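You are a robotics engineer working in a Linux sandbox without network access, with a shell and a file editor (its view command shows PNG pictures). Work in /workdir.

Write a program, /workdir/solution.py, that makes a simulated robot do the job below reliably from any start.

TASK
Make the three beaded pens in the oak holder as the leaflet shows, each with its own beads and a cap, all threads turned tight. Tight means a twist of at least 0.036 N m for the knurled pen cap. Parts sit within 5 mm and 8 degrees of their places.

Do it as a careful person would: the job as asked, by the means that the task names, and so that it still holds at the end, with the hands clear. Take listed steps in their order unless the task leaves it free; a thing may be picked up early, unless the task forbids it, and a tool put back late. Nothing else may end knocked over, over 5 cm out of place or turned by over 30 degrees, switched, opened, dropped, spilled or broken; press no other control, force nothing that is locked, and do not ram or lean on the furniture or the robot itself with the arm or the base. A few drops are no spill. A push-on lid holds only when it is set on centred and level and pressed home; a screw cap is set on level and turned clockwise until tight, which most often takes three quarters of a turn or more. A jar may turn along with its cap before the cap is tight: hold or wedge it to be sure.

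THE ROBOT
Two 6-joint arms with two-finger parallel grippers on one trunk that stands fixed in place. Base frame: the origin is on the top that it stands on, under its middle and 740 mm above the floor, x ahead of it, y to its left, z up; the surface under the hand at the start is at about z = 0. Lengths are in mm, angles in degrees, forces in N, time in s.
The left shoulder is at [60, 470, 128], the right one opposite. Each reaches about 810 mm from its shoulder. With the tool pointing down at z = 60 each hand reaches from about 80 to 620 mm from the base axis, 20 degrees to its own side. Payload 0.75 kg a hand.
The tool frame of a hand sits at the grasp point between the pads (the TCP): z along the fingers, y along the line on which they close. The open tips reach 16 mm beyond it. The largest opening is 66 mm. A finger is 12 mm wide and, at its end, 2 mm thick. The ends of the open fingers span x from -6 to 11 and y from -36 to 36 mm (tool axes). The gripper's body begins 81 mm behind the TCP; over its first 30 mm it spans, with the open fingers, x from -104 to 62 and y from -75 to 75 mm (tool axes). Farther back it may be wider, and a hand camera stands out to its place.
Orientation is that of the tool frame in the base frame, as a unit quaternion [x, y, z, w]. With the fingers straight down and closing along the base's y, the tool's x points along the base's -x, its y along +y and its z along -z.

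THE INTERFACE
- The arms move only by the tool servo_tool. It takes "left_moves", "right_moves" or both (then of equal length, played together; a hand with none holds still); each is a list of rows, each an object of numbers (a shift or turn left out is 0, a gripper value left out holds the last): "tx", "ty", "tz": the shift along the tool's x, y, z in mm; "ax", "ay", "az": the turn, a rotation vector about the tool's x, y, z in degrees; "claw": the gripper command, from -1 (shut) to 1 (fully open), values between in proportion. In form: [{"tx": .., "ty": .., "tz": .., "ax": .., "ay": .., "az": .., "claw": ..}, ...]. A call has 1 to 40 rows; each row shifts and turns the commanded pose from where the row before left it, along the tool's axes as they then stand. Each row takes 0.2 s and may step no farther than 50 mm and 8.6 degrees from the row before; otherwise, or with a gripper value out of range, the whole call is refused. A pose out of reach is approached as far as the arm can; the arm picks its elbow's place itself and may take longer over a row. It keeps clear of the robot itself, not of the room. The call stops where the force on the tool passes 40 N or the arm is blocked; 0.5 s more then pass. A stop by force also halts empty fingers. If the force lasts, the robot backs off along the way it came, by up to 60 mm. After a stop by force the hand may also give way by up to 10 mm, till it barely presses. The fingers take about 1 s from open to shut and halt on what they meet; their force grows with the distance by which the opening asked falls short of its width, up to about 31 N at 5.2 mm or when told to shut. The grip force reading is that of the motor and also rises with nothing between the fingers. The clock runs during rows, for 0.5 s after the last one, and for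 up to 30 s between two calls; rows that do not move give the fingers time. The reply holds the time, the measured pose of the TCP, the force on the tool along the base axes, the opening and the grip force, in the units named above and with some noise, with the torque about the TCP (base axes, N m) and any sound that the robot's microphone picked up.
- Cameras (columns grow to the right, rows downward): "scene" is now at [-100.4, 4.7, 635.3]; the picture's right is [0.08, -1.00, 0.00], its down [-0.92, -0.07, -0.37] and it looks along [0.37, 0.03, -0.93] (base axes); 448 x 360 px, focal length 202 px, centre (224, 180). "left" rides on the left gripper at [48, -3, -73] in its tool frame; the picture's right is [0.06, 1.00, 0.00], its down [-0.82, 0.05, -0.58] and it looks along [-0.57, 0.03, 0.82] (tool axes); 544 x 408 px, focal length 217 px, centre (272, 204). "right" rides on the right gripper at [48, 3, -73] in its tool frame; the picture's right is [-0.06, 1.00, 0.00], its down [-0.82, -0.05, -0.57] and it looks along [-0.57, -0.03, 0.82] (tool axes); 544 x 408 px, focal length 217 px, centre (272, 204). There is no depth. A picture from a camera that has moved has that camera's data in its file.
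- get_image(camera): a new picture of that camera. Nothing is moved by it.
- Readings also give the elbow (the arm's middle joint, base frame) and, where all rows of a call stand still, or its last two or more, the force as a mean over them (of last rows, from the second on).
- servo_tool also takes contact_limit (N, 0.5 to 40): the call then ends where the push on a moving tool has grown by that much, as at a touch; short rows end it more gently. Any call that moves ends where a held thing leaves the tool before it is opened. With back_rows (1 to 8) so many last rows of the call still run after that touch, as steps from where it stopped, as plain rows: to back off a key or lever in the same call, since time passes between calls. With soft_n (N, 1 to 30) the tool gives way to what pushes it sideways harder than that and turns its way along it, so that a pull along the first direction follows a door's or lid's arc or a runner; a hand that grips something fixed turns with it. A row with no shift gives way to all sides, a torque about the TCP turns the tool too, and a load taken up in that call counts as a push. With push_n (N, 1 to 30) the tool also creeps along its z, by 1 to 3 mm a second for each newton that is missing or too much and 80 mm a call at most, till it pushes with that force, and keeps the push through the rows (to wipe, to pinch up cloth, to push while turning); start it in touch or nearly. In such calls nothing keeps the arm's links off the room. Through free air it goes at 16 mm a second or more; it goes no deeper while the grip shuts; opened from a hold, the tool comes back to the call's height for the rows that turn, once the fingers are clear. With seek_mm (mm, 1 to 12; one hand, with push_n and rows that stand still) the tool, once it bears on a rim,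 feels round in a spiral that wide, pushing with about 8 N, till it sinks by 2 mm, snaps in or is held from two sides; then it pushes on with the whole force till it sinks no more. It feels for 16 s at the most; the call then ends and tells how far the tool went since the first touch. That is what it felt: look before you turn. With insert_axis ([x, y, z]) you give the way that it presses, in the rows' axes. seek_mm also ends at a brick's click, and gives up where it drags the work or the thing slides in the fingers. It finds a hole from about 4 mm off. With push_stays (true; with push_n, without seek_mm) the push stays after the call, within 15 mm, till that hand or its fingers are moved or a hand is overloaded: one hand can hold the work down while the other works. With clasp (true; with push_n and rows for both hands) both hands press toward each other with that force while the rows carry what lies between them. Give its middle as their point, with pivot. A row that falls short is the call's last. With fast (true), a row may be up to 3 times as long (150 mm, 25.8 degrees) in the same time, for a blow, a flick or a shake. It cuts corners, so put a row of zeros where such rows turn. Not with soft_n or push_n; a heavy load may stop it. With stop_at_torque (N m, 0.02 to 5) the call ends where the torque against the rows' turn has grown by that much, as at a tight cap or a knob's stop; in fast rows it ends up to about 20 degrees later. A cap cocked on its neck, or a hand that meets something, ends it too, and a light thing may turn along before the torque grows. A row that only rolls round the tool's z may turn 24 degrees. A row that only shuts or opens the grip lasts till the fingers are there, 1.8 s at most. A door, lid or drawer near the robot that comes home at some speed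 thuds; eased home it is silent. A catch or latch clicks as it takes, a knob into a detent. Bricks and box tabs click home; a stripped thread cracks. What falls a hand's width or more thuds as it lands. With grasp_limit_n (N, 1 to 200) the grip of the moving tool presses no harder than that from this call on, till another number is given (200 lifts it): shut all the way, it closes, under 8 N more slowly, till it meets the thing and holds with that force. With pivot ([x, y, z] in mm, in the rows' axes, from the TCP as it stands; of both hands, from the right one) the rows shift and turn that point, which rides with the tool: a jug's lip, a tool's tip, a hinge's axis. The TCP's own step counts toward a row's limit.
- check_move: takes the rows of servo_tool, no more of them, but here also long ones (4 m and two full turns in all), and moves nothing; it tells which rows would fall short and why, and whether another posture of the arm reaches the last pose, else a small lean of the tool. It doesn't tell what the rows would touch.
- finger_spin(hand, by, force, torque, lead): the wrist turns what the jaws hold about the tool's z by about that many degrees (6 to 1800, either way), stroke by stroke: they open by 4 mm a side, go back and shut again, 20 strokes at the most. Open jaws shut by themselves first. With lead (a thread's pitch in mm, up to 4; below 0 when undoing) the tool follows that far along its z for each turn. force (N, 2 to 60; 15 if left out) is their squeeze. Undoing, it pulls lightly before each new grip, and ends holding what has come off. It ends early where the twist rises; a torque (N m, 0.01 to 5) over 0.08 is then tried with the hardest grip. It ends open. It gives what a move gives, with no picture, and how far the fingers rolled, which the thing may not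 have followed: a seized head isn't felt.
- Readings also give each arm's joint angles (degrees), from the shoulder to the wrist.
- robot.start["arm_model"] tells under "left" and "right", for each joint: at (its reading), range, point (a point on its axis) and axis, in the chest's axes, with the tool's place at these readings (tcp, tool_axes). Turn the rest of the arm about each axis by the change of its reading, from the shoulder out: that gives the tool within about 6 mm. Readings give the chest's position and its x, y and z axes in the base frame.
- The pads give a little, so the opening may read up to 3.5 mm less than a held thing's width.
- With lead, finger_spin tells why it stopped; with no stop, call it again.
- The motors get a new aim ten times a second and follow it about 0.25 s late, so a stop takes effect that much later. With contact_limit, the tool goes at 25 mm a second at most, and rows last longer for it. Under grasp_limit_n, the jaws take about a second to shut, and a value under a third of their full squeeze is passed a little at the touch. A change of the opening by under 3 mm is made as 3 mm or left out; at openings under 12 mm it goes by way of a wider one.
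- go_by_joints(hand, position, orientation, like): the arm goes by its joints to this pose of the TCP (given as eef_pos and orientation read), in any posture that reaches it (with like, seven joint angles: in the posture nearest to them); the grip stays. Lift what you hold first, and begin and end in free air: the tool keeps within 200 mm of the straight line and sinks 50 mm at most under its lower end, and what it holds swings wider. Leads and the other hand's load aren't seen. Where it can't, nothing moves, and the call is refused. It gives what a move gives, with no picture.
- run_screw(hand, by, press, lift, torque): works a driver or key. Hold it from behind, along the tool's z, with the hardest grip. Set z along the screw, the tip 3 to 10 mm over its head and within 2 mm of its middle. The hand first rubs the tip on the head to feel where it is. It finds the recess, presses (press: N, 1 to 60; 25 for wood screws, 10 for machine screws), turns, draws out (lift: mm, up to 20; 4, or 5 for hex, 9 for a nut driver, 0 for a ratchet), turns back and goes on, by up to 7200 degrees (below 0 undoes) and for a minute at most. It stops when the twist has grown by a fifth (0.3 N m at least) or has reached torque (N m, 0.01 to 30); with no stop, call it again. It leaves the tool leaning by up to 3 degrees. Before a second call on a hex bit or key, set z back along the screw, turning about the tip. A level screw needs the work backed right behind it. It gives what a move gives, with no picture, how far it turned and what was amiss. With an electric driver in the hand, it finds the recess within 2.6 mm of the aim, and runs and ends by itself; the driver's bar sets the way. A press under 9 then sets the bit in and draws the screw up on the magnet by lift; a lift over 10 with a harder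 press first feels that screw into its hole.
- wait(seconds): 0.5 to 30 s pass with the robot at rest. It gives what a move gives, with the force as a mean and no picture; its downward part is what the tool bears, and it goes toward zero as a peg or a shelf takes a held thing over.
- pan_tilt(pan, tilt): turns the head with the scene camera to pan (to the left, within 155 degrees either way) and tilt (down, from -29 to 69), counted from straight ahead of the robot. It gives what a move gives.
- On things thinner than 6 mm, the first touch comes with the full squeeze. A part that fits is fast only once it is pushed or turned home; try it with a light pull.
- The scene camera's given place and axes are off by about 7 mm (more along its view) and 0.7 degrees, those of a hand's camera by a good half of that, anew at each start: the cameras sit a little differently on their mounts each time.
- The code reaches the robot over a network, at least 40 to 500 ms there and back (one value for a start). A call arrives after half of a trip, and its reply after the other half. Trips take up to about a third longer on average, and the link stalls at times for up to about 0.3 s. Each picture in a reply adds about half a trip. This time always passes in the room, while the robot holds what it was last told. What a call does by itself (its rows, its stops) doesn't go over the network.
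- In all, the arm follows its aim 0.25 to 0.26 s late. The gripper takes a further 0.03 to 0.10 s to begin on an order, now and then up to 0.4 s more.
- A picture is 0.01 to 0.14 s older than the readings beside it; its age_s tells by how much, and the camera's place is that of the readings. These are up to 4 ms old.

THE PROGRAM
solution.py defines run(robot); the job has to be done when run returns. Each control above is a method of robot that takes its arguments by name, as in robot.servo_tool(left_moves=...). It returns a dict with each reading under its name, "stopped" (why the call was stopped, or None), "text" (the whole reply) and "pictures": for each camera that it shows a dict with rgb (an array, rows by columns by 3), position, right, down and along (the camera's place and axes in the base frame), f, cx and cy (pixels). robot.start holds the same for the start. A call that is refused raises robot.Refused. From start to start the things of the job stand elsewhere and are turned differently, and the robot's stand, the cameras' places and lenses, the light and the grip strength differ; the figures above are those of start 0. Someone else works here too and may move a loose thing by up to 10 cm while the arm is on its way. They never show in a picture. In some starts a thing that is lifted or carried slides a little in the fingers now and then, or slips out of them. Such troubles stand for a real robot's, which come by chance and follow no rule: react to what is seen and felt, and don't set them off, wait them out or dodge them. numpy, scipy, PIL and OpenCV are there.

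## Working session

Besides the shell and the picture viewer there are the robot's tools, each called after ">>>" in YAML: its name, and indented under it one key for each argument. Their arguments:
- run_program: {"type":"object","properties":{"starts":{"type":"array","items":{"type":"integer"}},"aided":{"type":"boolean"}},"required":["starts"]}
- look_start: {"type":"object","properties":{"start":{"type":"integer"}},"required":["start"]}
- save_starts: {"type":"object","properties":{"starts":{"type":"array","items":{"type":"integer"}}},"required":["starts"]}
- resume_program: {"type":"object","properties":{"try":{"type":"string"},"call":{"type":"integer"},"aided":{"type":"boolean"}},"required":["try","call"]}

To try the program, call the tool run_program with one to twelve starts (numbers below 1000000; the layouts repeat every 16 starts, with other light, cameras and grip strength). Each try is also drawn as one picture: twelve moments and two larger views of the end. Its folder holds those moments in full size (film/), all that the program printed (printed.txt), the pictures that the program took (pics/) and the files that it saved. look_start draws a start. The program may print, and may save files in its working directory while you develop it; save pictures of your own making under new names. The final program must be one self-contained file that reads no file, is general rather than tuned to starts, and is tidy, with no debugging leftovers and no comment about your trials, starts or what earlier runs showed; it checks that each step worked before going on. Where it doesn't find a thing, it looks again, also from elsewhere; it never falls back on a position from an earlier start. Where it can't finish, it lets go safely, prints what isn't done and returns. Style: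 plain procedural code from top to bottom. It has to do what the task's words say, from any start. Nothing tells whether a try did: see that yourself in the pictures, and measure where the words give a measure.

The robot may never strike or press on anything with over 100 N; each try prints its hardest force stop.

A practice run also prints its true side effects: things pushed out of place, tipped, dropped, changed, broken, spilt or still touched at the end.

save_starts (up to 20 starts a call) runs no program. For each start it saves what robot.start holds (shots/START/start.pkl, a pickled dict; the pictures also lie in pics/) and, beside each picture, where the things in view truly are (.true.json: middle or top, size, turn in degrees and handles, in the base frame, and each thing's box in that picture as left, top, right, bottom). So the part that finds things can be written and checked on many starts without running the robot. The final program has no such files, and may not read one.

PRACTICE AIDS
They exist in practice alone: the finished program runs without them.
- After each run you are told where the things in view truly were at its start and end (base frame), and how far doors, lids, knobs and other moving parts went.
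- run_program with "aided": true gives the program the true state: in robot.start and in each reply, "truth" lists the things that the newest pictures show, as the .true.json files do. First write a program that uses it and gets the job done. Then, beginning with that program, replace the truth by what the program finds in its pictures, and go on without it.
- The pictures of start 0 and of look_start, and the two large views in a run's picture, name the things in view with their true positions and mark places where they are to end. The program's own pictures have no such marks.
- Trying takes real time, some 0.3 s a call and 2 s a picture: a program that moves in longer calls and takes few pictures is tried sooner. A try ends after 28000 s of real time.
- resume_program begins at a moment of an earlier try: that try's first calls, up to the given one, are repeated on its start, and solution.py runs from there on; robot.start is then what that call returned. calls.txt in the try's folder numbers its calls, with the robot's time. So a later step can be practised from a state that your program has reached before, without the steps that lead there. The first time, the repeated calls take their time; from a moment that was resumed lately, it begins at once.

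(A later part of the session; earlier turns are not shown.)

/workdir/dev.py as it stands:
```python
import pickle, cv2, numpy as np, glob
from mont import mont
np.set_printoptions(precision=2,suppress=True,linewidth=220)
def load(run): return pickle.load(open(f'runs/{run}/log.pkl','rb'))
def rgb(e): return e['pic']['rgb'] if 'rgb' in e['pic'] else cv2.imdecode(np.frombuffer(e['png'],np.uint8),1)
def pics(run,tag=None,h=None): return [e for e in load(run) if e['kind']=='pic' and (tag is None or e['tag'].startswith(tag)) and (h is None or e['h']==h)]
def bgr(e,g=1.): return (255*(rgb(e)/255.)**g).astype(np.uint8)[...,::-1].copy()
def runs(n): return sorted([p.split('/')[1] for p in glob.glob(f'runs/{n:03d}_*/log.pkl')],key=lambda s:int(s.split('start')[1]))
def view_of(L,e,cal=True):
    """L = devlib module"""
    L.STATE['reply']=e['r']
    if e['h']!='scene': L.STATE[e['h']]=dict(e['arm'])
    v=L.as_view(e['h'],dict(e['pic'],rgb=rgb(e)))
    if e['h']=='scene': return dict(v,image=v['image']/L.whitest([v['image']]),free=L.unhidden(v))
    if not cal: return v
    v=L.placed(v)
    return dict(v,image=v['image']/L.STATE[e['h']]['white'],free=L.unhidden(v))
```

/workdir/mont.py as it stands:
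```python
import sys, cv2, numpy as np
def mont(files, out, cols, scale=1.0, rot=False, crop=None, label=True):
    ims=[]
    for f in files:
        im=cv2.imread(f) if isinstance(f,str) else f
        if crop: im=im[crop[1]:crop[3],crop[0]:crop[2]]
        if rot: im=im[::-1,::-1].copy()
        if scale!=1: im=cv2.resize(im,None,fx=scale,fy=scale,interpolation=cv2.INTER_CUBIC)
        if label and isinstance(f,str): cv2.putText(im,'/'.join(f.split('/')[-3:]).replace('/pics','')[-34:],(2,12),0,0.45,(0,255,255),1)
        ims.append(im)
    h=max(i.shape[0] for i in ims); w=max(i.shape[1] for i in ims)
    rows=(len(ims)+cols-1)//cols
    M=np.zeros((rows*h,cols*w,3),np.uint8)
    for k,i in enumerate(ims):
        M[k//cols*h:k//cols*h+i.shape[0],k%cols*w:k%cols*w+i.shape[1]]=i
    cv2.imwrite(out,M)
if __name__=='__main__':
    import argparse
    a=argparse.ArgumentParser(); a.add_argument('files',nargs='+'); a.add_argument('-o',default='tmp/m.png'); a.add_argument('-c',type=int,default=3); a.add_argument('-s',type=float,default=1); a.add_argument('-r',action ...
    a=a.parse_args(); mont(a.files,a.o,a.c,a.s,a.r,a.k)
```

```bash
cd /workdir; cat src/f_pick.py src/g_pens.py
```

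```text
# ---------------------------------------------------------------- taking and putting down

WIDTHS = dict(round=16.8, cube=15.2, faceted=16.4, cap=12.9, pen=9.5)  # what the opening reads with each in the fingers
ENDS = np.array([rot_z(yaw) @ rot_y(tilt)[:, 2] for tilt in range(0, 91, 5) for yaw in np.arange(0, 360, 300 / (tilt + .5))])


def spot_at(lean, rise, side=0., ahead=0.):
    """Where a thing is in the tool's frame before the hand has come down to it."""
    return HELD + grip_axes(0, lean).T @ [ahead, side, -rise]


def least_lean(hand, target, leans):
    """The first of some leans with which the hand gets a little beyond a target."""
    beyond = target + 20 * level(outward(hand, target))
    enough = [lean for lean in leans if sum(leeway(viewpoint(hand, beyond, grip_axes(yaw, lean), HELD)) > 4 for yaw in YAWS) > 2]
    return (enough + [leans[-1]])[0]


def rise(hand, height, width=None):
    """Go straight up by a height."""
    drive(hand, upward(hand, read_joints(hand), pose(hand)[0][2] + height), width)


def check_grip(hand, shape, tolerance=2.2):
    if abs(opening(hand) - WIDTHS[shape]) > tolerance:
        raise Trouble('the %s hand does not hold a %s part' % (hand, shape))


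def grasp(hand, centre, axes, shape, height, tolerance=2.2):
    """Come down from just above a thing, shut the fingers on it and lift it by a height."""
    goal = viewpoint(hand, centre, axes, HELD)
    try:
        arrive(hand, goal, viewpoint(hand, centre + 20 * UP, axes, HELD) - goal + [.6, 0, 0, 0, 0, 0], 1)
        set_jaws(hand, 0)
        out('grip', shape, opening(hand), 'height', pose(hand)[0][2] - true_pose(hand, goal)[0][2])  #DEV
        check_grip(hand, shape, tolerance)
    except Trouble:
        STATE['failed'].append((centre, heading(axes[:, 0])))
        let_go(hand, height)
        raise
    STATE['failed'] = [(place, yaw) for place, yaw in STATE['failed'] if norm(place - centre) > 20]
    STATE[hand].update(up=pose(hand)[1].T @ UP, origin=(centre, axes, height))
    rise(hand, height)
    check_grip(hand, shape, tolerance)


def let_go(hand, height):
    """Open the fingers and go up."""
    set_jaws(hand, 32)
    STATE[hand].update(load=np.zeros((0, 3)), origin=None)
    rise(hand, height)


def put_down(hand, centre, axes, height):
    """Lower the held thing from a height to a place, and let go of it."""
    above, goal = (viewpoint(hand, centre + gap * UP, axes, HELD) for gap in (height, 1))
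    travel(hand, above)
    arrive(hand, goal, above - goal, 3)
    let_go(hand, height)


def lying_hole(hand, part, views):
    """The direction of the hole of a bead that shows none from above, from pictures taken aslant."""
    shape, first = SHAPES[part['kind']], heading(part['axes'][:, 1])
    spot, ends = spot_at(-25, 28), ENDS
    if shape != 'round':
        ends = np.array([level(first + yaw) for yaw in ((0, 90) if shape == 'cube' else range(0, 180, 5))])
    for facing in (first, first + 90):
        options = [(abs(wrap(2 * (yaw - facing))) / 6 + abs(lean + 25) / 2, grip_axes(yaw, lean)) for yaw in YAWS for lean in (-25, -15, -5)]
        axes = carefully(choose, hand, part['centre'], [spot], options, 66)
        if axes is not None:
            views = views + [look_at(hand, part['centre'], axes, spot, 66)]
    part = fit_part(views, part['kind'], part['centre'], 2, part['centre'][2] + np.arange(-4, 5, 2))
    return part, *find_hole(views[-2:], part['centre'], ends)


def examine(hand, kind, near):
    """A close look at what may be a part: its pose with the direction that is to point up, or None."""
    spots = [spot_at(LEAN, 32, side) for side in (-30, 30, 0)]
    axes = choose(hand, near, spots, [(abs(lean - LEAN), grip_axes(yaw, lean)) for yaw in YAWS for lean in (LEAN, 38, 10, -10)], 66)
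    tag('top ' + kind)  #DEV
    views = [look_at(hand, near, axes, spot, 66) for spot in spots]
    heights = near[2] + np.array([-4, 0, 4])
    part = fit_part(views, kind, near, 9, heights)
    up, contrast = find_hole(views, part['centre'], ENDS[ENDS[:, 2] > .5])
    out('examine', kind, part['centre'], 'clear', part['clear'], 'colour', part['colour'], up, contrast, part['axes'][:, 2], err(kind, part['centre']))  #DEV
    if not fits(part) or kind in LOOK_ALIKE and fit_part(views, LOOK_ALIKE[kind], near, 9, heights)['score'] > part['score'] + .05:
        return None
    turns = [part['axes']]
    if kind == 'cap':
        up = part['axes'][:, 2]
    elif contrast > .3 and up[2] > (.94 if SHAPES[kind] == 'round' else .8):
        up, turns = UP, upright(kind)
    elif contrast < .3:
        tag('side ' + kind)  #DEV
        part, up, contrast = lying_hole(hand, part, views)
        turns = [part['axes']]
        out('lying', part['centre'], part['clear'], up, contrast, err(kind, part['centre']))  #DEV
        if contrast < .15 and kind not in HUES and part['clear'] < .8:
            return None
    height, name = floor(part['centre'])
    out('   on', name, part['centre'][2] - height - 8)  #DEV
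    return dict(fit_part(views, kind, part['centre'], 2, [height + 8], turns), up=up, floor=name, view=views[-1],
                sure=kind == 'cap' or contrast > .15)


def crowding(part, yaw):
    """How much of the ground that the fingers sweep is taken by a board's pins."""
    swept = grid(np.arange(-7, 8), np.r_[-19:-11, 12:20], [-5]) @ rot_z(yaw).T + part['centre']
    pins = ramp(cv2.morphologyEx(part['view']['image'].max(2), cv2.MORPH_TOPHAT, np.ones((7, 7))), .1, .25)
    return min(sample(pins, project(part['view'], swept)).mean() * 100, 8)


def grip_yaws(part):
    """The yaws of the hand with which the fingers get a good hold of a part."""
    shape, first = SHAPES[part['kind']], heading(part['axes'][:, 1])
    if shape in ('faceted', 'cap') and part['up'][2] < .5:
        return heading(part['up']) + np.arange(0, 360, 90 if shape == 'faceted' else 180)
    return first + np.arange(0, 360, dict(cube=90, faceted=60).get(shape, 10))


def pick(hand, part, grips, tolerance=2.2):
    """Take a part with the best of some (drawback, yaw, lean) grips. Returns that grip."""
    centre = part['centre']
    unnote_parts(centre, 14)
    options = [(drawback + crowding(part, yaw) + 8 * sum(abs(wrap(2 * (yaw - tried))) < 40 for tried in failures(centre)), grip_axes(yaw, lean))
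               for drawback, yaw, lean in grips]
    axes = choose(hand, centre, [HELD, HELD + [-8, 0, 25]], options, 32, [part['floor']])
    grip = next(grip for grip, option in zip(grips, options) if option[1] is axes)
    tag('hover ' + part['kind'])  #DEV
    again = fit_part([look_at(hand, centre, axes, spot_at(grip[2], 25), 32)], part['kind'], centre, 3, [centre[2]], [part['axes']])
    out('hover', again['centre'] - centre, again['clear'], again['colour'], 'grip', np.array(grip))  #DEV
    if again['colour'] < .5:
        raise Trouble('the %s part is no longer there' % part['kind'])
    grasp(hand, again['centre'], axes, SHAPES[part['kind']], 30, tolerance)
    STATE[hand]['load'] = HELD + CORNERS['cube']
    return grip


def set_aside(hand, lean):
    """Put the held part down on the felt, where there is room all round. Returns that place."""
    place = free_place(hand)
    put_down(hand, place, choose(hand, place, [HELD, spot_at(lean, 30)], [(0, grip_axes(yaw, lean)) for yaw in YAWS], 32, BOARDS), 30)
    return place


def stand_up(hand, part):
    """Take a lying part across its axis, and put it down with the hand tipped over. Returns its new place."""
    up = part['up']
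    tilt = np.degrees(np.arccos(up[2]))
    swings = {heading(-up): tilt, heading(up): 180 - tilt if tilt > 80 and part['kind'] != 'cap' else -tilt}
    after = {(yaw, lean): np.clip(lean - swing, -44, 38) for yaw, swing in swings.items() for lean in (38, 29, 10, -10, -30, -42)}
    rest = {(yaw, lean): abs(lean - after[yaw, lean] - swings[yaw]) for yaw, lean in after}
    _, yaw, lean = pick(hand, part, [(rest[grip] / 3 + abs(grip[1] - LEAN) / 10, *grip) for grip in rest if rest[grip] < 18])
    return set_aside(hand, after[yaw, lean])


def move_aside(hand, part):
    """Bring a part, in whatever grip there is room for, to where the hand has more room. Returns its new place."""
    good = grip_yaws(part)
    yaws = good[0] + np.arange(0, 360, 7.5)
    grips = [(np.abs(wrap(yaw - good)).min() / 3 + abs(lean - 10) / 10, yaw, lean) for yaw in yaws for lean in (38, 29, 10, -10, -30)]
    return set_aside(hand, pick(hand, part, grips, 5)[2])


def fetch(kind, target):
    """Take a bead or cap upright, in a grip with which it can be brought to a target. Returns the hand."""
    while STATE['parts'][kind]:
        near = STATE['parts'][kind].pop(0)
        hand = use(nearer(near))
        lean = least_lean(hand, target, (LEAN, 36, 42))
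        for attempt in range(6):
            part = examine(hand, kind, near)
            if part is None:
                break
            try:
                if not part['sure'] or len(failures(part['centre'])) > 1:
                    raise NoWay('the part cannot be taken as it lies')
                if part['up'][2] > .99:
                    pick(hand, part, [(0, yaw, lean) for yaw in grip_yaws(part)])
                    return hand
                near = stand_up(hand, part)
            except NoWay as trouble:
                out('no way:', trouble)  #DEV
                if STATE[hand]['origin']:
                    raise
                near = move_aside(hand, part)
    raise Trouble('no %s part was found' % kind)


# ---------------------------------------------------------------- the pens

def rod_spots(lean):
    """Three spots of the tool's frame at which the camera sees a rod's tip past the fingers, from directions that cross."""
    eye = grip_axes(0, lean) @ (MOUNT['left'][0] - HELD)
    return [spot_at(lean, 24, 42 * level(way)[1], eye[0] + 42 * level(way)[0]) for way in (-55, 0, 55)]


def rod_views(hand, tip, axes, lean, width=None):
    return [look_at(hand, tip, axes, spot, width) for spot in rod_spots(lean)]


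def find_rod(views, near, span, bare=20):
    """The place of a rod's tip near a given one, and how well it shows: as a bright disc, with two edges where it is bare."""
    layers = [np.dstack([changes(view['image'], .7), cv2.GaussianBlur(np.log(view['image'].min(2) + .2), (0, 0), .7)]) for view in views]
    ring, shaft = rings([(1, 0)], 12), -np.linspace(.2, 1, 9)[:, None] * bare * UP
    for step, count, heights in ((.4, span / .4, [-3, -1.5, 0, 1.5, 3]), (.1, 4, [-.8, -.4, 0, .4, .8])):
        steps = np.arange(-count, count + .1) * step
        tips = near + grid(steps, steps, heights)
        scores = np.zeros((3, len(tips)))
        for view, layer in zip(views, layers):
            def around(offsets):
                return sample(layer, project(view, tips)[:, None] + project(view, near + offsets) - project(view, near))

            def strength(offsets, normals):
                return outline_shows(around(offsets), unit(project(view, near + normals) - project(view, near)))

            across = unit(np.cross(UP, near - view['place']))
            scores[0] += np.sqrt(strength(shaft + 1.5 * across, across) * strength(shaft - 1.5 * across, across)).mean(1)
            scores[1] += strength(1.6 * ring, ring).mean(1)
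            scores[2] += np.tanh(around(1.1 * ring)[..., 3].mean(1) - around(2.4 * ring)[..., 3].mean(1))
        best = scores.sum(0).argmax()
        near = tips[best]
    out('   rod terms', scores[:, best] / len(views))  #DEV
    return near, scores[:, best].sum() / len(views)


def fetch_pen(colour):
    """Draw a pen out of its block. Returns the hand and its lean."""
    name = colour + ' pen'
    while STATE['pens'][colour]:
        near = STATE['pens'][colour].pop(0)
        hand = use(nearer(near))
        lean = least_lean(hand, socket(colour) + 170 * UP, (12, 20, 29))
        spots = [HELD] + [spot + spot_at(lean, PEN_HALF) - HELD for spot in rod_spots(lean)]
        axes = choose(hand, near + PEN_GRIP * UP, spots, [(0, grip_axes(yaw, lean)) for yaw in YAWS], 32, [name])
        tag('pen ' + colour)  #DEV
        views = rod_views(hand, near + (PEN_GRIP + PEN_HALF) * UP, axes, lean, 32)
        tip, score = find_rod(views, near + (PEN_GRIP + PEN_HALF) * UP, 7)
        centre = tip - PEN_HALF * UP
        out('look at pen', colour, tip - near, score, barrel_shows(views, colour, centre[None] - 22 * UP), err(name, centre))  #DEV
        if score > 1.2 and barrel_shows(views, colour, centre[None] - 22 * UP)[0] > .3:
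            travel(hand, viewpoint(hand, centre, axes, spot_at(lean, 88)), 32)
            del STATE['blocks'][name]
            drive(hand, straight(hand, read_joints(hand), viewpoint(hand, centre, axes, spot_at(lean, 20)), 20))
            grasp(hand, centre, axes, 'pen', 60)
            STATE[hand]['load'] = HELD + np.linspace(-PEN_HALF, 30, 6)[:, None] * STATE[hand]['up']
            return hand, lean
    raise Trouble('the %s pen was not found' % colour)


def insert_pen(colour):
    """Bring a pen into its hole of the holder."""
    hand, lean = fetch_pen(colour)
    find_holder(hand)
    lowest = (HOLDER_TOP + PEN_HALF - 24) * UP
    spots = [HELD, spot_at(lean, 50), spot_at(lean, 80)]
    STATE[hand]['load'], load = np.zeros((0, 3)), STATE[hand]['load']
    axes = choose(hand, socket(colour) + lowest, spots, [(0, grip_axes(yaw, lean)) for yaw in YAWS], 32)
    STATE[hand]['load'] = load
    tag('over ' + colour)  #DEV
    travel(hand, viewpoint(hand, socket(colour) + lowest, axes, spots[1]))
    look(hand)  #DEV
    check_grip(hand, 'pen')
    start, goal = (viewpoint(hand, socket(colour) + lowest, axes, spot_at(lean, height)) for height in (46, 32))
    arrive(hand, goal, start - goal + [.6, 0, 0, 0, 0, 0], 1)
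    for height in (18, 0):
        goal = viewpoint(hand, socket(colour) + lowest, axes, spot_at(lean, height))
        drive(hand, straight(hand, read_joints(hand), goal, 6))
        out('insert', pose(hand)[0] - true_pose(hand, goal)[0])  #DEV
        if pose(hand)[0][2] > true_pose(hand, goal)[0][2] + 5:
            raise Trouble('the %s pen does not go into its hole' % colour)
    let_go(hand, 80)


def inspect(colour):
    """Pictures of the top of a pen in the holder."""
    hand, tip = use(STATE['busy'] or nearer(socket(colour))), socket(colour) + ROD_TIP * UP
    return rod_views(hand, tip, choose(hand, tip, rod_spots(LEAN), [(0, grip_axes(yaw, LEAN)) for yaw in YAWS], 32), LEAN, 32)


def pen_is_in(colour):
    """Look whether a pen stands in its hole of the holder."""
    tag('pen in ' + colour)  #DEV
    tip, score = find_rod(inspect(colour), socket(colour) + ROD_TIP * UP, 7)
    out('PEN IN', colour, tip - socket(colour), score)  #DEV
    if score < 1.2:
        return False
    STATE['done'][colour] = []
    note_holder(STATE['holder'])
    return True
```

```bash
cd /workdir; cat src/h_thread.py src/i_caps.py src/j_run.py src/dev_log.py
```

```text
# ---------------------------------------------------------------- threading

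RUN_UP = np.array([1.5, -2, -1.5, 1.5, 1.5, 1.5])
HOVER = 7  # how far over a rod's tip a part is lined up


def in_hand(kind, views):
    """The centre of the held part in the tool's frame. It lies midway between the fingers, and is sought along them."""
    axes = views[0]['tool'][1]
    corners = CORNERS[SHAPES[kind]] @ rot_z(heading(axes[:, 1])).T @ axes
    centres = HELD + np.arange(-7, 7.1, .1)[:, None] * (level(heading(axes[:, 0])) @ axes)
    scores = np.zeros(len(centres))
    for view in map(in_tool, views):
        image, (rim, normals) = view['image'], silhouette(view, corners, HELD)
        like = 2 * ramp(np.ptp(image, axis=2) / (image.max(2) + .2), .3, .15) if kind == 'cap' else likeness(image, kind)
        middles = project(view, centres)[:, None]
        values = sample(np.dstack([changes(image, .9), view['free']]), middles + rim)
        shows = outline_shows(values, normals) + sample(like, middles + .8 * rim) - sample(like, middles + 1.2 * rim)
        scores += (shows * values[..., 3]).sum(1) / np.maximum(values[..., 3].sum(1), 20)
    out('   in hand', scores.argmax() / 10 - 7, scores.max() / 3)  #DEV
    return centres[scores.argmax()]


def on_rod(views, colour, kind, layer):
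    """The pose that fits a part best at a layer on the rod of a pen."""
    centre = socket(colour) + (COLLAR + 9 + 16 * layer) * UP
    return fit_part(views, kind, centre, 4, [centre[2]], upright(kind))


def rod_tip(views, colour):
    """The place of the tip of a pen in the holder, or None. Where little of the rod is bare, the top bead tells where to look."""
    beads = STATE['done'][colour]
    if len(beads) < len(DESIGN[colour]):
        tip, score = find_rod(views, socket(colour) + ROD_TIP * UP, 5)
        out('rod', tip - socket(colour), score)  #DEV
        return tip if score > 1.1 else None
    bead = on_rod(views, colour, beads[-1], len(beads) - 1)
    tip, score = find_rod(views, np.r_[bead['centre'][:2], ROD_TIP], .8, 4)
    out('top bead', bead['centre'] - socket(colour), bead['clear'], bead['colour'], 'rod', tip - socket(colour), score, err(colour + ' pen', tip))  #DEV
    return tip if fits(bead) else None


def dip(hand, goal, depth):
    """Come precisely to joint angles, then go down by the shoulder alone, in short steps, by a depth or till the hand stalls."""
    eased = arrive(hand, goal, RUN_UP, .4, 4) + FRICTION * np.sign(RUN_UP) * [.7, 0, .7, .7, .7, .7]
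    top = true_pose(hand, goal)[0]
    lever = norm((top - SHOULDER[hand])[:2])
    for asked in np.arange(8, depth + 12, 4):
        follow(hand, [eased + [0, np.degrees((asked - back) / lever), 0, 0, 0, 0] for back in (4, 2, 0)])
        sunk = top[2] - pose(hand)[0][2]
        out('   dip', asked, sunk, pose(hand)[0] - top)  #DEV
        if sunk > depth or asked - sunk > 6:
            break
    return sunk


def bring_onto_rod(hand, kind, colour):
    """Bring the held part onto the rod of a pen. A cap goes on by only 3 mm, so its rim is first set on the tip to feel that height."""
    up = STATE[hand]['up']
    lean, rim = heading([-up[2], up[0]]), -np.inf
    options = [(0, grip_axes(yaw, lean)) for yaw in YAWS]
    for attempt in range(12):
        tip = socket(colour) + ROD_TIP * UP
        axes = choose(hand, tip, [spot_at(lean, -5), spot_at(lean, 30, 0, -10)] + rod_spots(lean), options, 32, [colour + ' pen'])
        tag('rod %s %s' % (colour, kind))  #DEV
        views = rod_views(hand, tip, axes, lean)
        check_grip(hand, SHAPES[kind])
        tip = rod_tip(views, colour)
        if tip is None:
            find_holder(hand)
            continue
        aside = 4.5 * (kind == 'cap' and (attempt % 4 == 0 or rim < 0))
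        sunk = dip(hand, viewpoint(hand, tip + (HOVER + 8) * UP, axes, in_hand(kind, views) + [0, aside, 0]), HOVER + 9)
        height = pose(hand)[0][2]
        rim = max(rim, height)
        out('peck', kind, 'yaw', heading(axes[:, 0]), 'lean', lean, 'aside', aside, 'sunk', sunk, 'height', height, 'below rim', rim - height)  #DEV
        tag('peck ' + kind); look(hand); out('     truth', tshow(colour + ' pen'), err(kind, pose(hand)[0] + pose(hand)[1] @ HELD))  #DEV
        if 1.1 < rim - height < 4.8 if kind == 'cap' else sunk > HOVER + 9:
            return
        rise(hand, 16)
    raise Trouble('the %s part does not go onto the rod' % kind)


def put_on(colour, kind):
    """Put a bead or a cap on the rod of a pen."""
    hand = fetch(kind, socket(colour) + 165 * UP)
    bring_onto_rod(hand, kind, colour)
    let_go(hand, 28)


def is_on(colour, kind):
    """Look whether a bead or a cap is the top one on the rod of a pen."""
    tag('is on ' + kind)  #DEV
    part = on_rod(inspect(colour), colour, kind, len(STATE['done'][colour]))
    out('THREADED', kind, part['clear'], part['colour'], part['centre'] - socket(colour), err(kind, part['centre']))  #DEV
    if fits(part):
        STATE['done'][colour].append(kind)
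    return fits(part)


# ---------------------------------------------------------------- tightening the caps

CAP_HEIGHT, BARREL_HEIGHT = 147, 67  # where the two hands take hold of a pen in the holder
CAP_GRIP = np.array([2., 0, 11.5])  # where the middle of a cap is turned, in the tool's frame
THREAD = 1300  # degrees that the hand turns at least, for a little over three turns of thread


def note_hand(hand, q):
    """Note a hand as being in the way of the other one."""
    place, axes = true_pose(hand, q)
    for k, point in enumerate(place + outline(hand, 10)[::2] @ axes.T):
        block(('hand', k), point, point[2], 10)


def unnote_hand():
    STATE['blocks'] = {name: box for name, box in STATE['blocks'].items() if name[0] != 'hand'}


def plan_hold(hand, colour):
    """Joint angles on the way on which a hand reaches for a pen's barrel from the side, its camera low and facing the beads."""
    barrel, spots = socket(colour) + BARREL_HEIGHT * UP, [HELD + [0, 0, back] for back in (50, 30, 12, 0)]
    options = [(abs(lean + 67) / 4, grip_axes(yaw, lean)) for yaw in YAWS for lean in (-60, -67, -74)]
    axes = choose(hand, barrel, spots, options, 32, [colour + ' pen'])
    return [viewpoint(hand, barrel, axes, spot) for spot in spots]


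def plan_stroke(hand, colour):
    """The hand's axes along the clockwise stroke about a cap that is longest, up to 100 degrees, and most upright."""
    plans = []
    for lean in (0, 8, -8, 15, -15, 22, -22, 29, -29):
        turns = [grip_axes(-yaw, lean) for yaw in YAWS]
        postures = [viewpoint(hand, socket(colour) + CAP_HEIGHT * UP, axes, CAP_GRIP) for axes in turns]
        slack = np.array([min(leeway(q), clearances(hand, [q], 32, [colour + ' pen']).min() - 3) for q in postures])
        for first, count in grid(range(len(YAWS)), range(5, 12)).astype(int):
            stroke = np.arange(first, first + count) % len(YAWS)
            if slack[stroke].min() > 4:
                plans.append((5 * count - abs(lean) + 2 * min(slack[stroke].min(), 14), -len(plans), [turns[k] for k in stroke]))
    if not plans:
        raise NoWay('the %s hand has no room to turn the cap of the %s pen' % (hand, colour))
    return max(plans)[2]


def plan_hands(colour):
    """Which hand turns a cap and by what stroke, and which holds the pen and by what way."""
    for hand, other in (HANDS, HANDS[::-1])[::SIDE[nearer(socket(colour))]]:
        try:
            way = plan_hold(other, colour)
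            note_hand(other, way[-1])
            return hand, plan_stroke(hand, colour), other, way
        except NoWay:
            continue
        finally:
            unnote_hand()
    raise NoWay('the two hands have no room at the %s pen' % colour)


def find_cap(hand, colour):
    """The place of the middle of the cap on a pen."""
    tip = socket(colour) + ROD_TIP * UP
    axes = choose(hand, tip, rod_spots(LEAN), [(0, grip_axes(yaw, LEAN)) for yaw in YAWS], 32)
    tag('find cap')  #DEV
    cap = on_rod(rod_views(hand, tip, axes, LEAN, 32), colour, 'cap', len(DESIGN[colour]))
    out('cap', cap['centre'] - socket(colour), cap['clear'], cap['colour'], err('cap', cap['centre']))  #DEV
    if not fits(cap):
        raise Trouble('the cap of the %s pen is not there' % colour)
    return np.r_[cap['centre'][:2], CAP_HEIGHT]


def is_tight(colour):
    """Whether a cap has had all its turns, and the last strokes took clearly more twist than the first ones."""
    angles, twists = np.reshape(STATE['strokes'][colour], (-1, 2)).T
    return angles.sum() >= THREAD and np.median(twists[-3:]) > np.median(twists[angles.cumsum() < 900]) + .05


def turn_cap(hand, stroke, other, colour):
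    """Turn a cap stroke by stroke till it is tight. From then on the pen slips round in the other hand."""
    cap, angle = find_cap(hand, colour), 10 * (len(stroke) - 1)
    way = [viewpoint(hand, cap, axes, CAP_GRIP) for axes in stroke]
    above = viewpoint(hand, cap + 14 * UP, stroke[0], CAP_GRIP)
    travel(hand, viewpoint(hand, cap + 25 * UP, stroke[0], CAP_GRIP), 32)
    for turned in range(0, THREAD + 700, angle):
        if is_tight(colour):
            return
        arrive(hand, way[0], above - way[0] + [.4, 0, 0, 0, 0, 0], 1.2)
        set_jaws(hand, 0)
        check_grip(hand, 'cap')
        check_grip(other, 'pen')
        if turned > 900: tag('stroke %s %d' % (colour, turned)); look(other)  #DEV
        place, axes = pose(hand)
        drive(hand, [viewpoint(hand, cap, later, (cap - place) @ axes * [1, 0, 1]) for later in stroke[1:]])
        at_once = STATE['reply'][hand + '_torque'][2]  #DEV
        STATE['reply'] = STATE['robot'].wait(seconds=1)
        STATE['strokes'][colour].append((angle, STATE['reply'][hand + '_torque'][2]))
        out('stroke', turned + angle, 'spot', (cap - place) @ axes, (cap - pose(hand)[0]) @ pose(hand)[1], opening(hand), opening(other), [t[1:] for t in tshow(colour + ' pen') + tshow('cap') + tshow('holder') if norm(mine(t[1])[:2] - cap[:2]) < 9 or 'holder' in t[0]] * (turned > 900), at_once, STATE['reply'][hand + '_torque'][2])  #DEV
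        set_jaws(hand, 32)
        drive(hand, way[-2::-1])


def tighten(colour):
    """Hold a pen's barrel with one hand, and turn its cap tight with the other."""
    find_holder(use(STATE['busy'] or nearer(socket(colour))))
    hand, stroke, other, way = plan_hands(colour)
    out('plan', hand, 'lean', heading([-stroke[0][2, 2], stroke[0][2, 0]]), 'yaw', heading(stroke[0][:, 0]), len(stroke), other, way[-1])  #DEV
    travel(use(other), way[0], 32)
    try:
        drive(other, way[1:3])
        arrive(other, way[-1], way[2] - way[-1] + [.4, 0, 0, 0, 0, 0], .8)
        set_jaws(other, 0)
        check_grip(other, 'pen')
        note_hand(other, way[-1])
        turn_cap(hand, stroke, other, colour)
    finally:
        carefully(let_go, hand, 30)
        carefully(park, hand)
        unnote_hand()
        carefully(set_jaws, other, 32)
        carefully(drive, other, way[2::-1])


def close_pen(colour):
    """Put a cap on a pen unless it has one, and turn it tight."""
    if 'cap' not in STATE['done'][colour]:
        STATE['strokes'][colour] = []
        put_on(colour, 'cap')
        if not is_on(colour, 'cap'):
            raise Trouble('the cap did not stay on the %s pen' % colour)
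    tighten(colour)


def is_closed(colour):
    """Look whether a pen has its cap, and tell whether that has been turned tight."""
    del STATE['done'][colour][len(DESIGN[colour]):]
    return is_on(colour, 'cap') and is_tight(colour)


# ---------------------------------------------------------------- the job

def put_back(hand):
    """Put what a hand holds back where it was taken."""
    if STATE[hand]['origin'] and opening(hand) > 5:
        rise(hand, 30)
        put_down(hand, *STATE[hand]['origin'])


def free_hands():
    """Leave both hands open and empty."""
    for hand in HANDS:
        carefully(put_back, hand)
        if opening(hand) < 25:
            carefully(let_go, hand, 30)


def persist(act, check, *names):
    """Do a step until a look shows that it has worked, with a new survey of the table after each failure."""
    for attempt in range(6):
        if attempt:
            carefully(survey)
        carefully(act, *names)
        free_hands()
        if carefully(check, *names):
            return
    raise Trouble('six tries have failed')


def run(robot):
    steps = [('%s pen into the holder' % colour, insert_pen, pen_is_in, colour) for colour in DESIGN]
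    steps += [('%s bead onto the %s pen' % (beads[layer], colour), put_on, is_on, colour, beads[layer])
              for layer in range(3) for colour, beads in DESIGN.items()]
    steps += [('cap tight on the %s pen' % colour, close_pen, is_closed, colour) for colour in DESIGN]
    try:
        begin(robot)
        tag('cal')  #DEV
        calibrate()
        mine([0, 0, 0])  #DEV
        survey()
        while steps:
            persist(*steps[0][1:])
            steps.pop(0)
    except (Trouble, robot.Refused) as trouble:
        print('Stopped: %s. Not done: %s.' % (trouble, '; '.join(step[0] for step in steps)))
        out('STOPPED', trouble, steps[0][0])  #DEV
        free_hands()
    else:
        print('All three pens are beaded, and their caps are tight.')
    for hand in HANDS:
        carefully(park, hand)

import pickle
np.set_printoptions(precision=2, suppress=True, linewidth=250)
LOG = []
def out(*a):
    print('%6.1f' % STATE['reply']['time_s'], *[round(float(x), 2) if isinstance(x, (float, np.floating)) else x for x in a], file=open('out.txt', 'a'))
def slim(r): return {k: v for k, v in r.items() if k not in ('pictures', 'truth', 'arm_model', 'text')}
def log_move(hand, aims, last):
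    r = STATE['reply']
    if last: LOG.append(dict(kind='move', h=hand, aim=aims[-1], r=slim(r)))
    extra = [l for l in r['text'].split('\n') if not l.startswith(('time_s', 'left_', 'right_', 'chest', 'head')) and 'joints allow' not in l and not l.startswith(('hardest', 'stops so'))]
    if extra: out('   text:', ' | '.join(extra)[:300])
def log_drive(hand, path, way):
    LOG[-1].update(path=np.array(path[-6:]), way=way, sag=STATE[hand]['sag'], q=read_joints(hand))
def log_pic(camera, reply):
    import sys, copy
    f = sys._getframe(2); names = []
    while f and len(names) < 4: names.append(f.f_code.co_name); f = f.f_back
    LOG.append(dict(kind='pic', h=camera, pic=reply['pictures'][camera], truth=reply.get('truth'), tag=STATE.get('tag', ''), by=[n for n in names if n != 'look'], r=slim(STATE['reply']),
                    arm=copy.deepcopy(STATE.get(camera)), holder=STATE.get('holder')))
    if reply.get('truth') is not None:
        STATE['truth'] = reply['truth']
def tag(t): STATE['tag'] = t
def truth(name):
    return [t for t in STATE.get('truth', []) if name in t['name']]
def tshow(name):
    return [(t['name'], t['centre'], t['yaw'], t['tilt']) for t in truth(name)]
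def mine(p):
    if 'H' not in STATE:
        STATE['H'] = [t for e in LOG if e['kind'] == 'pic' and e['tag'] == 'cal' for t in e['truth'] if 'holder' in t['name']][-1]; STATE['h0'] = STATE['holder']
    t = STATE['H']; h = STATE['h0']
    return np.r_[h[:2], 0] + rot_z(wrap(h[2] - t['yaw'])) @ (np.array(p) - [*t['centre'][:2], 0])
def err(name, p):
    T = [t for t in STATE.get('truth') or [] if (t['name'].startswith(name) and (name.endswith('pen') or t['name'].endswith('bead'))) or (name == 'cap' and t['name'].endswith('cap'))]
    if not T: return '-'
    t = min(T, key=lambda t: norm(mine(t['centre']) - p))
    return 'err', p - mine(t['centre']), t['tilt']
def save():
    for e in LOG:
        if e['kind'] == 'pic' and 'rgb' in e['pic']:
            e['pic'] = dict(e['pic']); e['png'] = cv2.imencode('.png', e['pic'].pop('rgb'))[1].tobytes()
    pickle.dump(LOG, open('log.pkl', 'wb'))
```

```bash
cd /workdir; cat build.py; cat v.py; cat ed.py; grep -v -e '   dip' -e 'peaks' -e 'rod terms' runs/033_start6/out.txt | awk '$1>690 && $1<860' | cut -c1-220
```

```text
import sys,re,glob
# build.py final | build.py dev [exp.py]
mode=sys.argv[1]
src=''.join(open(f).read() for f in sorted(glob.glob('src/[a-z]_*.py')))
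if mode=='final':
    src='\n'.join(l for l in src.split('\n') if not l.rstrip().endswith('#DEV'))
    open('solution.py','w').write(src.rstrip()+'\n')
else:
    src+=open('src/dev_log.py').read()
    open('devlib.py','w').write(src)
    if len(sys.argv)>2: src+=open(sys.argv[2]).read()
    src+='''

run_ = run
def run(robot):
    import time; t0 = time.time(); c0 = time.process_time()
    try: run_(robot)
    except Exception:
        import traceback; out(traceback.format_exc()); print(traceback.format_exc()[-600:])
    finally:
        out('real', time.time() - t0, 'cpu', time.process_time() - c0, 'pics', sum(e['kind'] == 'pic' for e in LOG), 'moves', sum(e['kind'] == 'move' for e in LOG)); save()
'''
    open('solution.py','w').write(src)
compile(open('solution.py').read(),'solution.py','exec')
import sys
from dev import *
import argparse
a=argparse.ArgumentParser(); a.add_argument('run'); a.add_argument('-t',nargs='*'); a.add_argument('-H'); a.add_argument('-c',type=int,default=3); a.add_argument('-s',type=float,default=1); a.add_argument('-k',type=int,nargs=4); a.add_argument('-i',type=int,nargs='*'); a.add_argument('-g',type=float,default=1.); a.add_argument('-n',type=int,nargs=2)
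a=a.parse_args()
P=[(i,e) for i,e in enumerate(pics(a.run)) if (not a.t or any(e['tag'].startswith(t) for t in a.t)) and (not a.H or e['h']==a.H) and (not a.i or i in a.i)]
if a.n: P=P[a.n[0]:a.n[1]]
ims=[]
for i,e in P:
    im=bgr(e,a.g)
    if e['h']!='scene': im=im[::-1,::-1].copy()
    if a.k: im=im[a.k[1]:a.k[3],a.k[0]:a.k[2]]
    im=cv2.resize(im,None,fx=a.s,fy=a.s,interpolation=cv2.INTER_CUBIC)
    cv2.putText(im,f"{i} {e['h'][0]} {e['tag']}",(2,12),0,.45,(0,255,255)); ims.append(im)
mont(ims,'tmp/m.png',a.c)
def sub(f,a,b,n=1):
    f='src/'+f+'.py'; s=open(f).read(); assert a in s,(f,a); open(f,'w').write(s.replace(a,b,n))
def cut(f,a,b,new):
    f='src/'+f+'.py'; s=open(f).read(); i=s.index(a); j=s.index(b,i+1) if b else len(s); open(f,'w').write(s[:i]+new+s[j:])
 693.8 peck white yaw -10.0 lean 28.79 aside 0.0 sunk 16.1 height 148.11 below rim 0.0
 693.8      truth [('pink pen blank', [341.0, -60.0, 74.0], -134.0, 0)] ('err', array([-0.39, -0.03,  0.76]), 2)
 705.2 THREADED white 1.19 1.0 [  0.1  -0.9 114. ] ('err', array([ 0.35, -0.98,  0.  ]), 0)
 717.8 examine red [ 192.45 -382.75    7.8 ] clear 0.92 colour 1.0 [0.4  0.51 0.77] 0.02 [1.   0.09 0.  ] ('err', array([-2.65,  0.22, -1.2 ]), 90)
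 717.8 TROUBLE in choose the right hand has no way to [ 192. -383.    8.]
 717.8 TROUBLE in choose the right hand has no way to [ 192. -383.    8.]
 717.8 lying [ 192.45 -382.75    7.8 ] 0.91 [-0.09  1.    0.  ] 0.0 ('err', array([-2.65,  0.22, -1.2 ]), 90)
 717.8    on table -0.2
 717.8 no way: the part cannot be taken as it lies
 724.9 hover [-0.3  0.   0. ] 1.04 1.0 grip [  1.9 185.2  29. ]
 728.0 arrive 1 [ 0.19 -0.4   0.33]
 729.8 grip faceted 18.4 height -0.27
 737.5 arrive 1 [-0.45  0.89  0.76]
 747.9 examine red [ 339.4 -315.2   16.4] clear 0.98 colour 1.0 [-0.76 -0.41  0.5 ] 0.0 [-0.65  0.76  0.  ] ('err', array([-1.54, -0.57, -0.6 ]), 83)
 761.3 lying [ 339.4 -315.2   16.4] 0.98 [ 0.71 -0.7   0.  ] 0.26 ('err', array([-1.54, -0.57, -0.6 ]), 83)
 761.3    on right board 0.4
 767.8 hover [-0.2  0.2  0. ] 0.92 1.0 grip [  3.57 -44.4   38.  ]
 773.1 arrive 2 [ 0.23  0.36 -1.16]
 774.9 grip faceted 18.2 height -1.25
 783.1    text: heard: thud, thud
 785.4 arrive 1 [ 2.45  0.22 -0.51]
 799.9 examine red [ 344.  -316.9   13.8] clear 1.06 colour 1.0 [0. 0. 1.] 0.64 [0. 0. 1.] ('err', array([-1.95, -0.28, -2.2 ]), 0)
 799.9    on right board -2.2
 802.8 hover [-0.3 -0.3  0. ] 1.02 1.0 grip [  0.  261.2  29. ]
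 805.9 arrive 1 [0.16 0.95 0.35]
 807.8 grip faceted 16.1 height -0.14
 826.9 rod [  0.   -1.1 141.5] 1.74
 826.9    in hand -0.5 1.65
 850.8 arrive 10 [ 0.38 -0.24  0.77]
 857.6 peck red yaw 100.0 lean 28.54 aside 0.0 sunk 20.71 height 143.14 below rim 0.0
 857.6      truth [('teal pen blank', [370.0, -7.0, 74.0], -83.0, 0)] ('err', array([1.06, 0.1 , 0.64]), 2)
```

```bash
cd /workdir; grep -e TROUBLE -e STOP -e text -e 'no way' -e 'tight route' runs/033_start6/out.txt | cut -c1-200; ls runs/033_start6 | head -20
```

```text
 717.8 TROUBLE in choose the right hand has no way to [ 192. -383.    8.]
 717.8 TROUBLE in choose the right hand has no way to [ 192. -383.    8.]
 717.8 no way: the part cannot be taken as it lies
 783.1    text: heard: thud, thud
 907.4 TROUBLE in put_on the left hand has no way to [360. 538.  12.]
1597.6 TROUBLE in close_pen the cap part does not go onto the rod
1754.0 no way: the left hand has no way to [249. 303.  16.]
2087.1 no way: the left hand does not get to its place
2087.1 TROUBLE in close_pen the left hand does not get to its place
2437.6 TROUBLE in close_pen the cap part does not go onto the rod
2597.4 no way: the left hand has no way to [277. 274.  16.]
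2610.5    text: stopped in row 6 (left hand): the force on the tool passed its limit at 47 N (the readings are from after the stop); the commanded pose is now the measured one
2614.1 TROUBLE in close_pen the left arm was stopped: stopped in row 6 (left hand): the force on the tool passed its limit at 47 N (the readings are from after the stop); the commanded pose is now the
2919.5 TROUBLE in close_pen the cap part does not go onto the rod
3232.7 TROUBLE in close_pen the cap part does not go onto the rod
3250.6 TROUBLE in put_back the left hand does not get to its place
3264.6 STOPPED six tries have failed cap tight on the pink pen
calls.txt
film
film.png
log.pkl
out.txt
pics
printed.txt
solution.py
```

```bash
cd /workdir; grep -v -e '   dip' -e 'peaks' -e 'rod terms' runs/033_start6/out.txt | awk '$1>1190 && $1<1760' | cut -c1-200; cat t14.py
```

```text
1192.8 THREADED orange 0.88 1.0 [  1.1  -1.2 130. ] ('err', array([ 0.73, -0.71,  0.  ]), 180)
1204.0 examine black [ 450.5  -347.15   14.6 ] clear 0.96 colour 1.0 [-0.08  0.02  1.  ] 0.49 [0. 0. 1.] ('err', array([-2.51, -1.77, -1.4 ]), 180)
1204.0    on right board -1.4
1206.7 hover [-0.1  0.3  0. ] 1.04 1.0 grip [  0. 353.  29.]
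1209.7 arrive 1 [0.71 0.28 0.84]
1211.6 grip round 16.7 height 0.05
1226.4 rod [  1.4  -0.1 140.4] 1.88
1226.4    in hand 0.0 2.17
1241.1 arrive 6 [-0.03 -0.11  0.58]
1246.2 peck black yaw 20.0 lean 29.06 aside 0.0 sunk 16.82 height 145.87 below rim 0.0
1246.2      truth [('teal pen blank', [371.0, -7.0, 74.0], -83.0, 1)] ('err', array([ 0.07, -1.08,  0.45]), 178)
1257.3 THREADED black 1.14 0.94 [  1.6  -0.5 130. ] ('err', array([ 0.33, -0.54,  0.  ]), 180)
1277.3 examine blue [ 383.7  -149.85    5.2 ] clear 0.98 colour 1.0 [-0.03  0.08  1.  ] 0.59 [0. 0. 1.] ('err', array([-1.86, -0.32, -2.8 ]), 0)
1277.3    on table -2.8
1282.3 hover [-0.1  0.3  0. ] 0.99 1.0 grip [  0.  415.2  29. ]
1287.7 arrive 2 [-0.8   0.11  0.71]
1289.4 grip cube 15.1 height 0.31
1302.6 rod [  0.8   0.  141.9] 1.41
1302.6    in hand 1.0 1.65
1326.2 arrive 10 [-0.04  0.58  0.43]
1331.1 peck blue yaw 80.0 lean 29.2 aside 0.0 sunk 17.1 height 147.07 below rim 0.0
1331.1      truth [('purple pen blank', [399.0, 46.0, 74.0], -115.0, 1)] ('err', array([ 1.13, -1.1 ,  0.59]), 2)
1355.3 THREADED blue 1.01 1.0 [  0.4  -0.8 130. ] ('err', array([ 0.23, -1.37,  0.  ]), 0)
1374.4 examine cap [242.45 305.9   19.2 ] clear 0.87 colour 1.0 [ 0.07 -0.05  1.  ] -0.01 [0. 0. 1.] ('err', array([-3.06, -1.25,  3.2 ]), 0)
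1374.4    on left board 3.2
1377.7 hover [-0.1 -0.1  0. ] 1.06 1.0 grip [  0.  152.4  29. ]
1380.8 arrive 1 [0.42 0.28 0.97]
1382.6 grip cap 13.0 height 0.66
1402.3 top bead [  2.   -0.5 130. ] 0.86 1.0 rod [  1.9  -0.6 141.9] 2.93 ('err', array([ 1.53, -1.11, 67.9 ]), 0)
1402.3    in hand 0.6 1.51
1432.9 arrive 13 [-0.07  0.45 -0.74]
1436.2 peck cap yaw -20.0 lean 28.93 aside 4.5 sunk 3.37 height 160.82 below rim 0.0
1436.2      truth [('pink pen blank', [342.0, -60.0, 74.0], -134.0, 1)] ('err', array([0.33, 0.16, 2.53]), 2)
1446.3 top bead [  3.1  -1.6 130. ] 0.89 0.98 rod [  3.   -1.9 141.9] 2.85 ('err', array([ 1.63, -1.41, 67.9 ]), 1)
1446.3    in hand 0.4 1.43
1461.0 arrive 6 [0.23 0.26 0.21]
1464.3 peck cap yaw -20.0 lean 28.93 aside 0.0 sunk 3.11 height 161.08 below rim 0.0
1464.3      truth [('pink pen blank', [342.0, -60.0, 74.0], -134.0, 1)] ('err', array([ 1.03, -0.47,  5.79]), 1)
1473.9 top bead [ -4.6   5.6 130. ] 0.35 0.0 rod [ -3.8   5.5 145.3] 0.54 ('err', array([20.81, 12.05, 53.3 ]), 12)
1477.7 find holder [-31.87 -15.    -7.27] 79.0
1480.2 find holder [ 0.08 -0.85  0.02] 76.0
1489.3 top bead [ -1.8   0.4 130. ] 0.39 0.02 rod [ -2.6   1.4 139.2] 0.69 ('err', array([44.76, 23.32, 49.2 ]), 8)
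1492.9 find holder [ 0.21  0.04 -0.02] 76.0
1501.8 top bead [ -3.1   1.4 130. ] 0.4 0.0 rod [ -2.8   0.2 139.2] 0.7 ('err', array([43.75, 25.17, 53.2 ]), 8)
1505.7 find holder [-0.22 -0.14  0.01] 76.0
1515.1 top bead [ -4.7   2.5 130. ] 0.38 0.04 rod [ -3.5   1.3 146.8] 0.68 ('err', array([44.84, 24.13, 58.8 ]), 8)
1518.9 find holder [ 0.06 -0.09 -0.  ] 77.0
1527.9 top bead [ -2.4   2.1 130. ] 0.39 0.01 rod [ -3.4   1.9 141.9] 0.78 ('err', array([43.01, 21.63, 50.9 ]), 8)
1531.6 find holder [0.04 0.41 0.01] 76.0
1541.1 top bead [ -5.2   1.9 130. ] 0.41 0.03 rod [ -4.    0.9 145.6] 0.59 ('err', array([44.45, 25.04, 56.6 ]), 9)
1545.0 find holder [-0.01 -0.07 -0.01] 76.0
1554.8 top bead [ -2.9   1.7 130. ] 0.38 0.01 rod [ -3.    1.  139.6] 0.65 ('err', array([44.43, 23.07, 57.6 ]), 9)
1558.7 find holder [-0.05  0.1   0.01] 76.0
1567.8 top bead [ -2.2   1.3 130. ] 0.39 0.0 rod [ -3.2   1.1 140. ] 0.69 ('err', array([45.18, 22.26, 54.  ]), 9)
1571.6 find holder [ 0.1   0.05 -0.03] 76.0
1580.6 top bead [ -2.9   1.6 130. ] 0.4 0.0 rod [ -3.7   0.8 141.1] 0.7 ('err', array([44.76, 23.03, 54.1 ]), 9)
1584.4 find holder [-0.05 -0.37  0.  ] 76.0
1593.6 top bead [ -3.1   1.1 130. ] 0.41 0.0 rod [ -4.2   0.3 139.2] 0.71 ('err', array([44.22, 22.16, 50.2 ]), 9)
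1597.6 find holder [-0.13  0.31  0.01] 76.0
1597.6 TROUBLE in close_pen the cap part does not go onto the rod
1617.3 arrive 4 [ 1.41 -0.48  2.64]
1636.2 THREADED cap 0.3 0.46 [  3.1  -5.5 146. ] ('err', array([  54.31, -379.33,  128.  ]), 88)
1718.5 find holder [-0.53  0.04 -0.04] 77.0
1718.5 board left 0.64 [341.25 231.25   8.  ] 0.5 []
1718.5 board right 0.69 [ 341.25 -313.75    8.  ] -7.0 []
1718.5 found purple
1718.5 found pink
1718.5 found black
1718.5 found brown
1718.5 found white
1718.5 found yellow
1718.5 found blue
1718.5 found orange
1718.5 found red
1718.5 found green
1718.5 found cap
1744.0 examine cap [278.85 289.85  15.8 ] clear 0.89 colour 1.0 [0.09 0.   1.  ] -0.04 [-0.88  0.47  0.  ] ('err', array([ 27.34, -14.31,  -2.2 ]), 88)
1754.0 examine cap [248.45 303.3   18.4 ] clear 1.07 colour 1.0 [ 0.59 -0.48  0.64] 0.16 [-0.9   0.44  0.  ] ('err', array([-3.06, -0.86,  0.4 ]), 88)
1754.0    on left board 2.4
1754.0 no way: the left hand has no way to [249. 303.  16.]
import sys
from dev import *
import devlib as L
run,t0,t1=sys.argv[1],float(sys.argv[2]),float(sys.argv[3])
for e in load(run):
    if e['kind']=='move' and t0<=e['r']['time_s']<=t1:
        h=e['h']; r=e['r']
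        q=L.inverse(h,np.array(r[h+'_eef_pos']),L.Rotation.from_quat(r[h+'_orientation']).as_matrix())
        print(r['time_s'],h[0],'aim',e['aim'],'q',q,'pos',np.array(r[h+'_eef_pos']),'aimpos',L.forward(h,e['aim'])[0],'F',np.array(r[h+'_ft_force']),r[h+'_opening'], 'STOP' if r['stopped'] else '')
```

```bash
cd /workdir; python t14.py 033_start6 770 790 | cut -c1-220; cat dev.py
```

```text
770.9 r aim [ 53.25  11.33 128.19 -48.68  56.98 -51.93] q [ 53.48  11.19 128.64 -48.42  56.6  -52.23] pos [ 337.1 -305.7   25.8] aimpos [ 339.85 -305.76   27.36] F [-0.3  2.8  3.4] 32.0 
773.1 r aim [ 53.37  11.65 127.77 -48.81  57.55 -51.94] q [ 53.58  11.91 127.91 -48.34  57.35 -52.73] pos [ 338.3 -304.7   25.3] aimpos [ 340.81 -305.12   28.05] F [-1.7 -1.2  3.6] 32.0 
774.9 r aim [ 53.48  11.16 127.47 -48.33  57.31 -52.73] q [ 53.55  11.84 127.99 -48.39  57.15 -52.55] pos [ 338.4 -304.5   25.2] aimpos [ 341.12 -301.62   30.56] F [-0.6  0.6 -0.6] 18.2 
776.6 r aim [ 53.46   5.95 125.76 -45.57  61.46 -57.91] q [ 53.47   7.39 126.68 -45.15  61.28 -57.86] pos [ 336.5 -305.6   53.4] aimpos [ 341.94 -300.31   65.17] F [-0.1 -0.7 -8.4] 18.2 
783.1 r aim [   6.97   17.68  112.29   35.16   80.1  -143.06] q [   7.42   17.86  112.34   34.78   80.25 -142.61] pos [ 342.6 -319.8   56. ] aimpos [ 345.05 -320.83   57.34] F [1.3 0.3 3.9] 17.6 
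785.4 r aim [   7.2    21.48  113.33   35.88   76.21 -146.08] q [   7.35   21.87  113.1    35.67   76.05 -145.46] pos [ 345.4 -319.1   26.4] aimpos [ 344.79 -319.24   28.53] F [ 2.  -0.1  3.5] 17.6 
787.3 r aim [   7.22   21.    112.64   35.75   76.03 -145.5 ] q [   7.38   21.92  113.13   35.69   75.98 -145.48] pos [ 345.3 -318.9   26. ] aimpos [ 350.17 -318.96   32.19] F [-5.9  0.   1.5] 31.6 
788.9 r aim [   7.25   16.6   111.17   34.94   80.15 -142.15] q [   7.42   17.99  112.13   35.06   79.45 -142.31] pos [ 346.3 -318.8   54.8] aimpos [ 351.77 -319.13   65.98] F [-0.7 -0.3 -5. ] 31.6 
import pickle, cv2, numpy as np, glob
from mont import mont
np.set_printoptions(precision=2,suppress=True,linewidth=220)
def load(run): return pickle.load(open(f'runs/{run}/log.pkl','rb'))
def rgb(e): return e['pic']['rgb'] if 'rgb' in e['pic'] else cv2.imdecode(np.frombuffer(e['png'],np.uint8),1)
def pics(run,tag=None,h=None): return [e for e in load(run) if e['kind']=='pic' and (tag is None or e['tag'].startswith(tag)) and (h is None or e['h']==h)]
def bgr(e,g=1.): return (255*(rgb(e)/255.)**g).astype(np.uint8)[...,::-1].copy()
def runs(n): return sorted([p.split('/')[1] for p in glob.glob(f'runs/{n:03d}_*/log.pkl')],key=lambda s:int(s.split('start')[1]))
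def view_of(L,e,cal=True):
    """L = devlib module"""
    L.STATE['reply']=e['r']
    if e['h']!='scene': L.STATE[e['h']]=dict(e['arm'])
    v=L.as_view(e['h'],dict(e['pic'],rgb=rgb(e)))
    if e['h']=='scene': return dict(v,image=v['image']/L.whitest([v['image']]),free=L.unhidden(v))
    if not cal: return v
    v=L.placed(v)
    return dict(v,image=v['image']/L.STATE[e['h']]['white'],free=L.unhidden(v))
```

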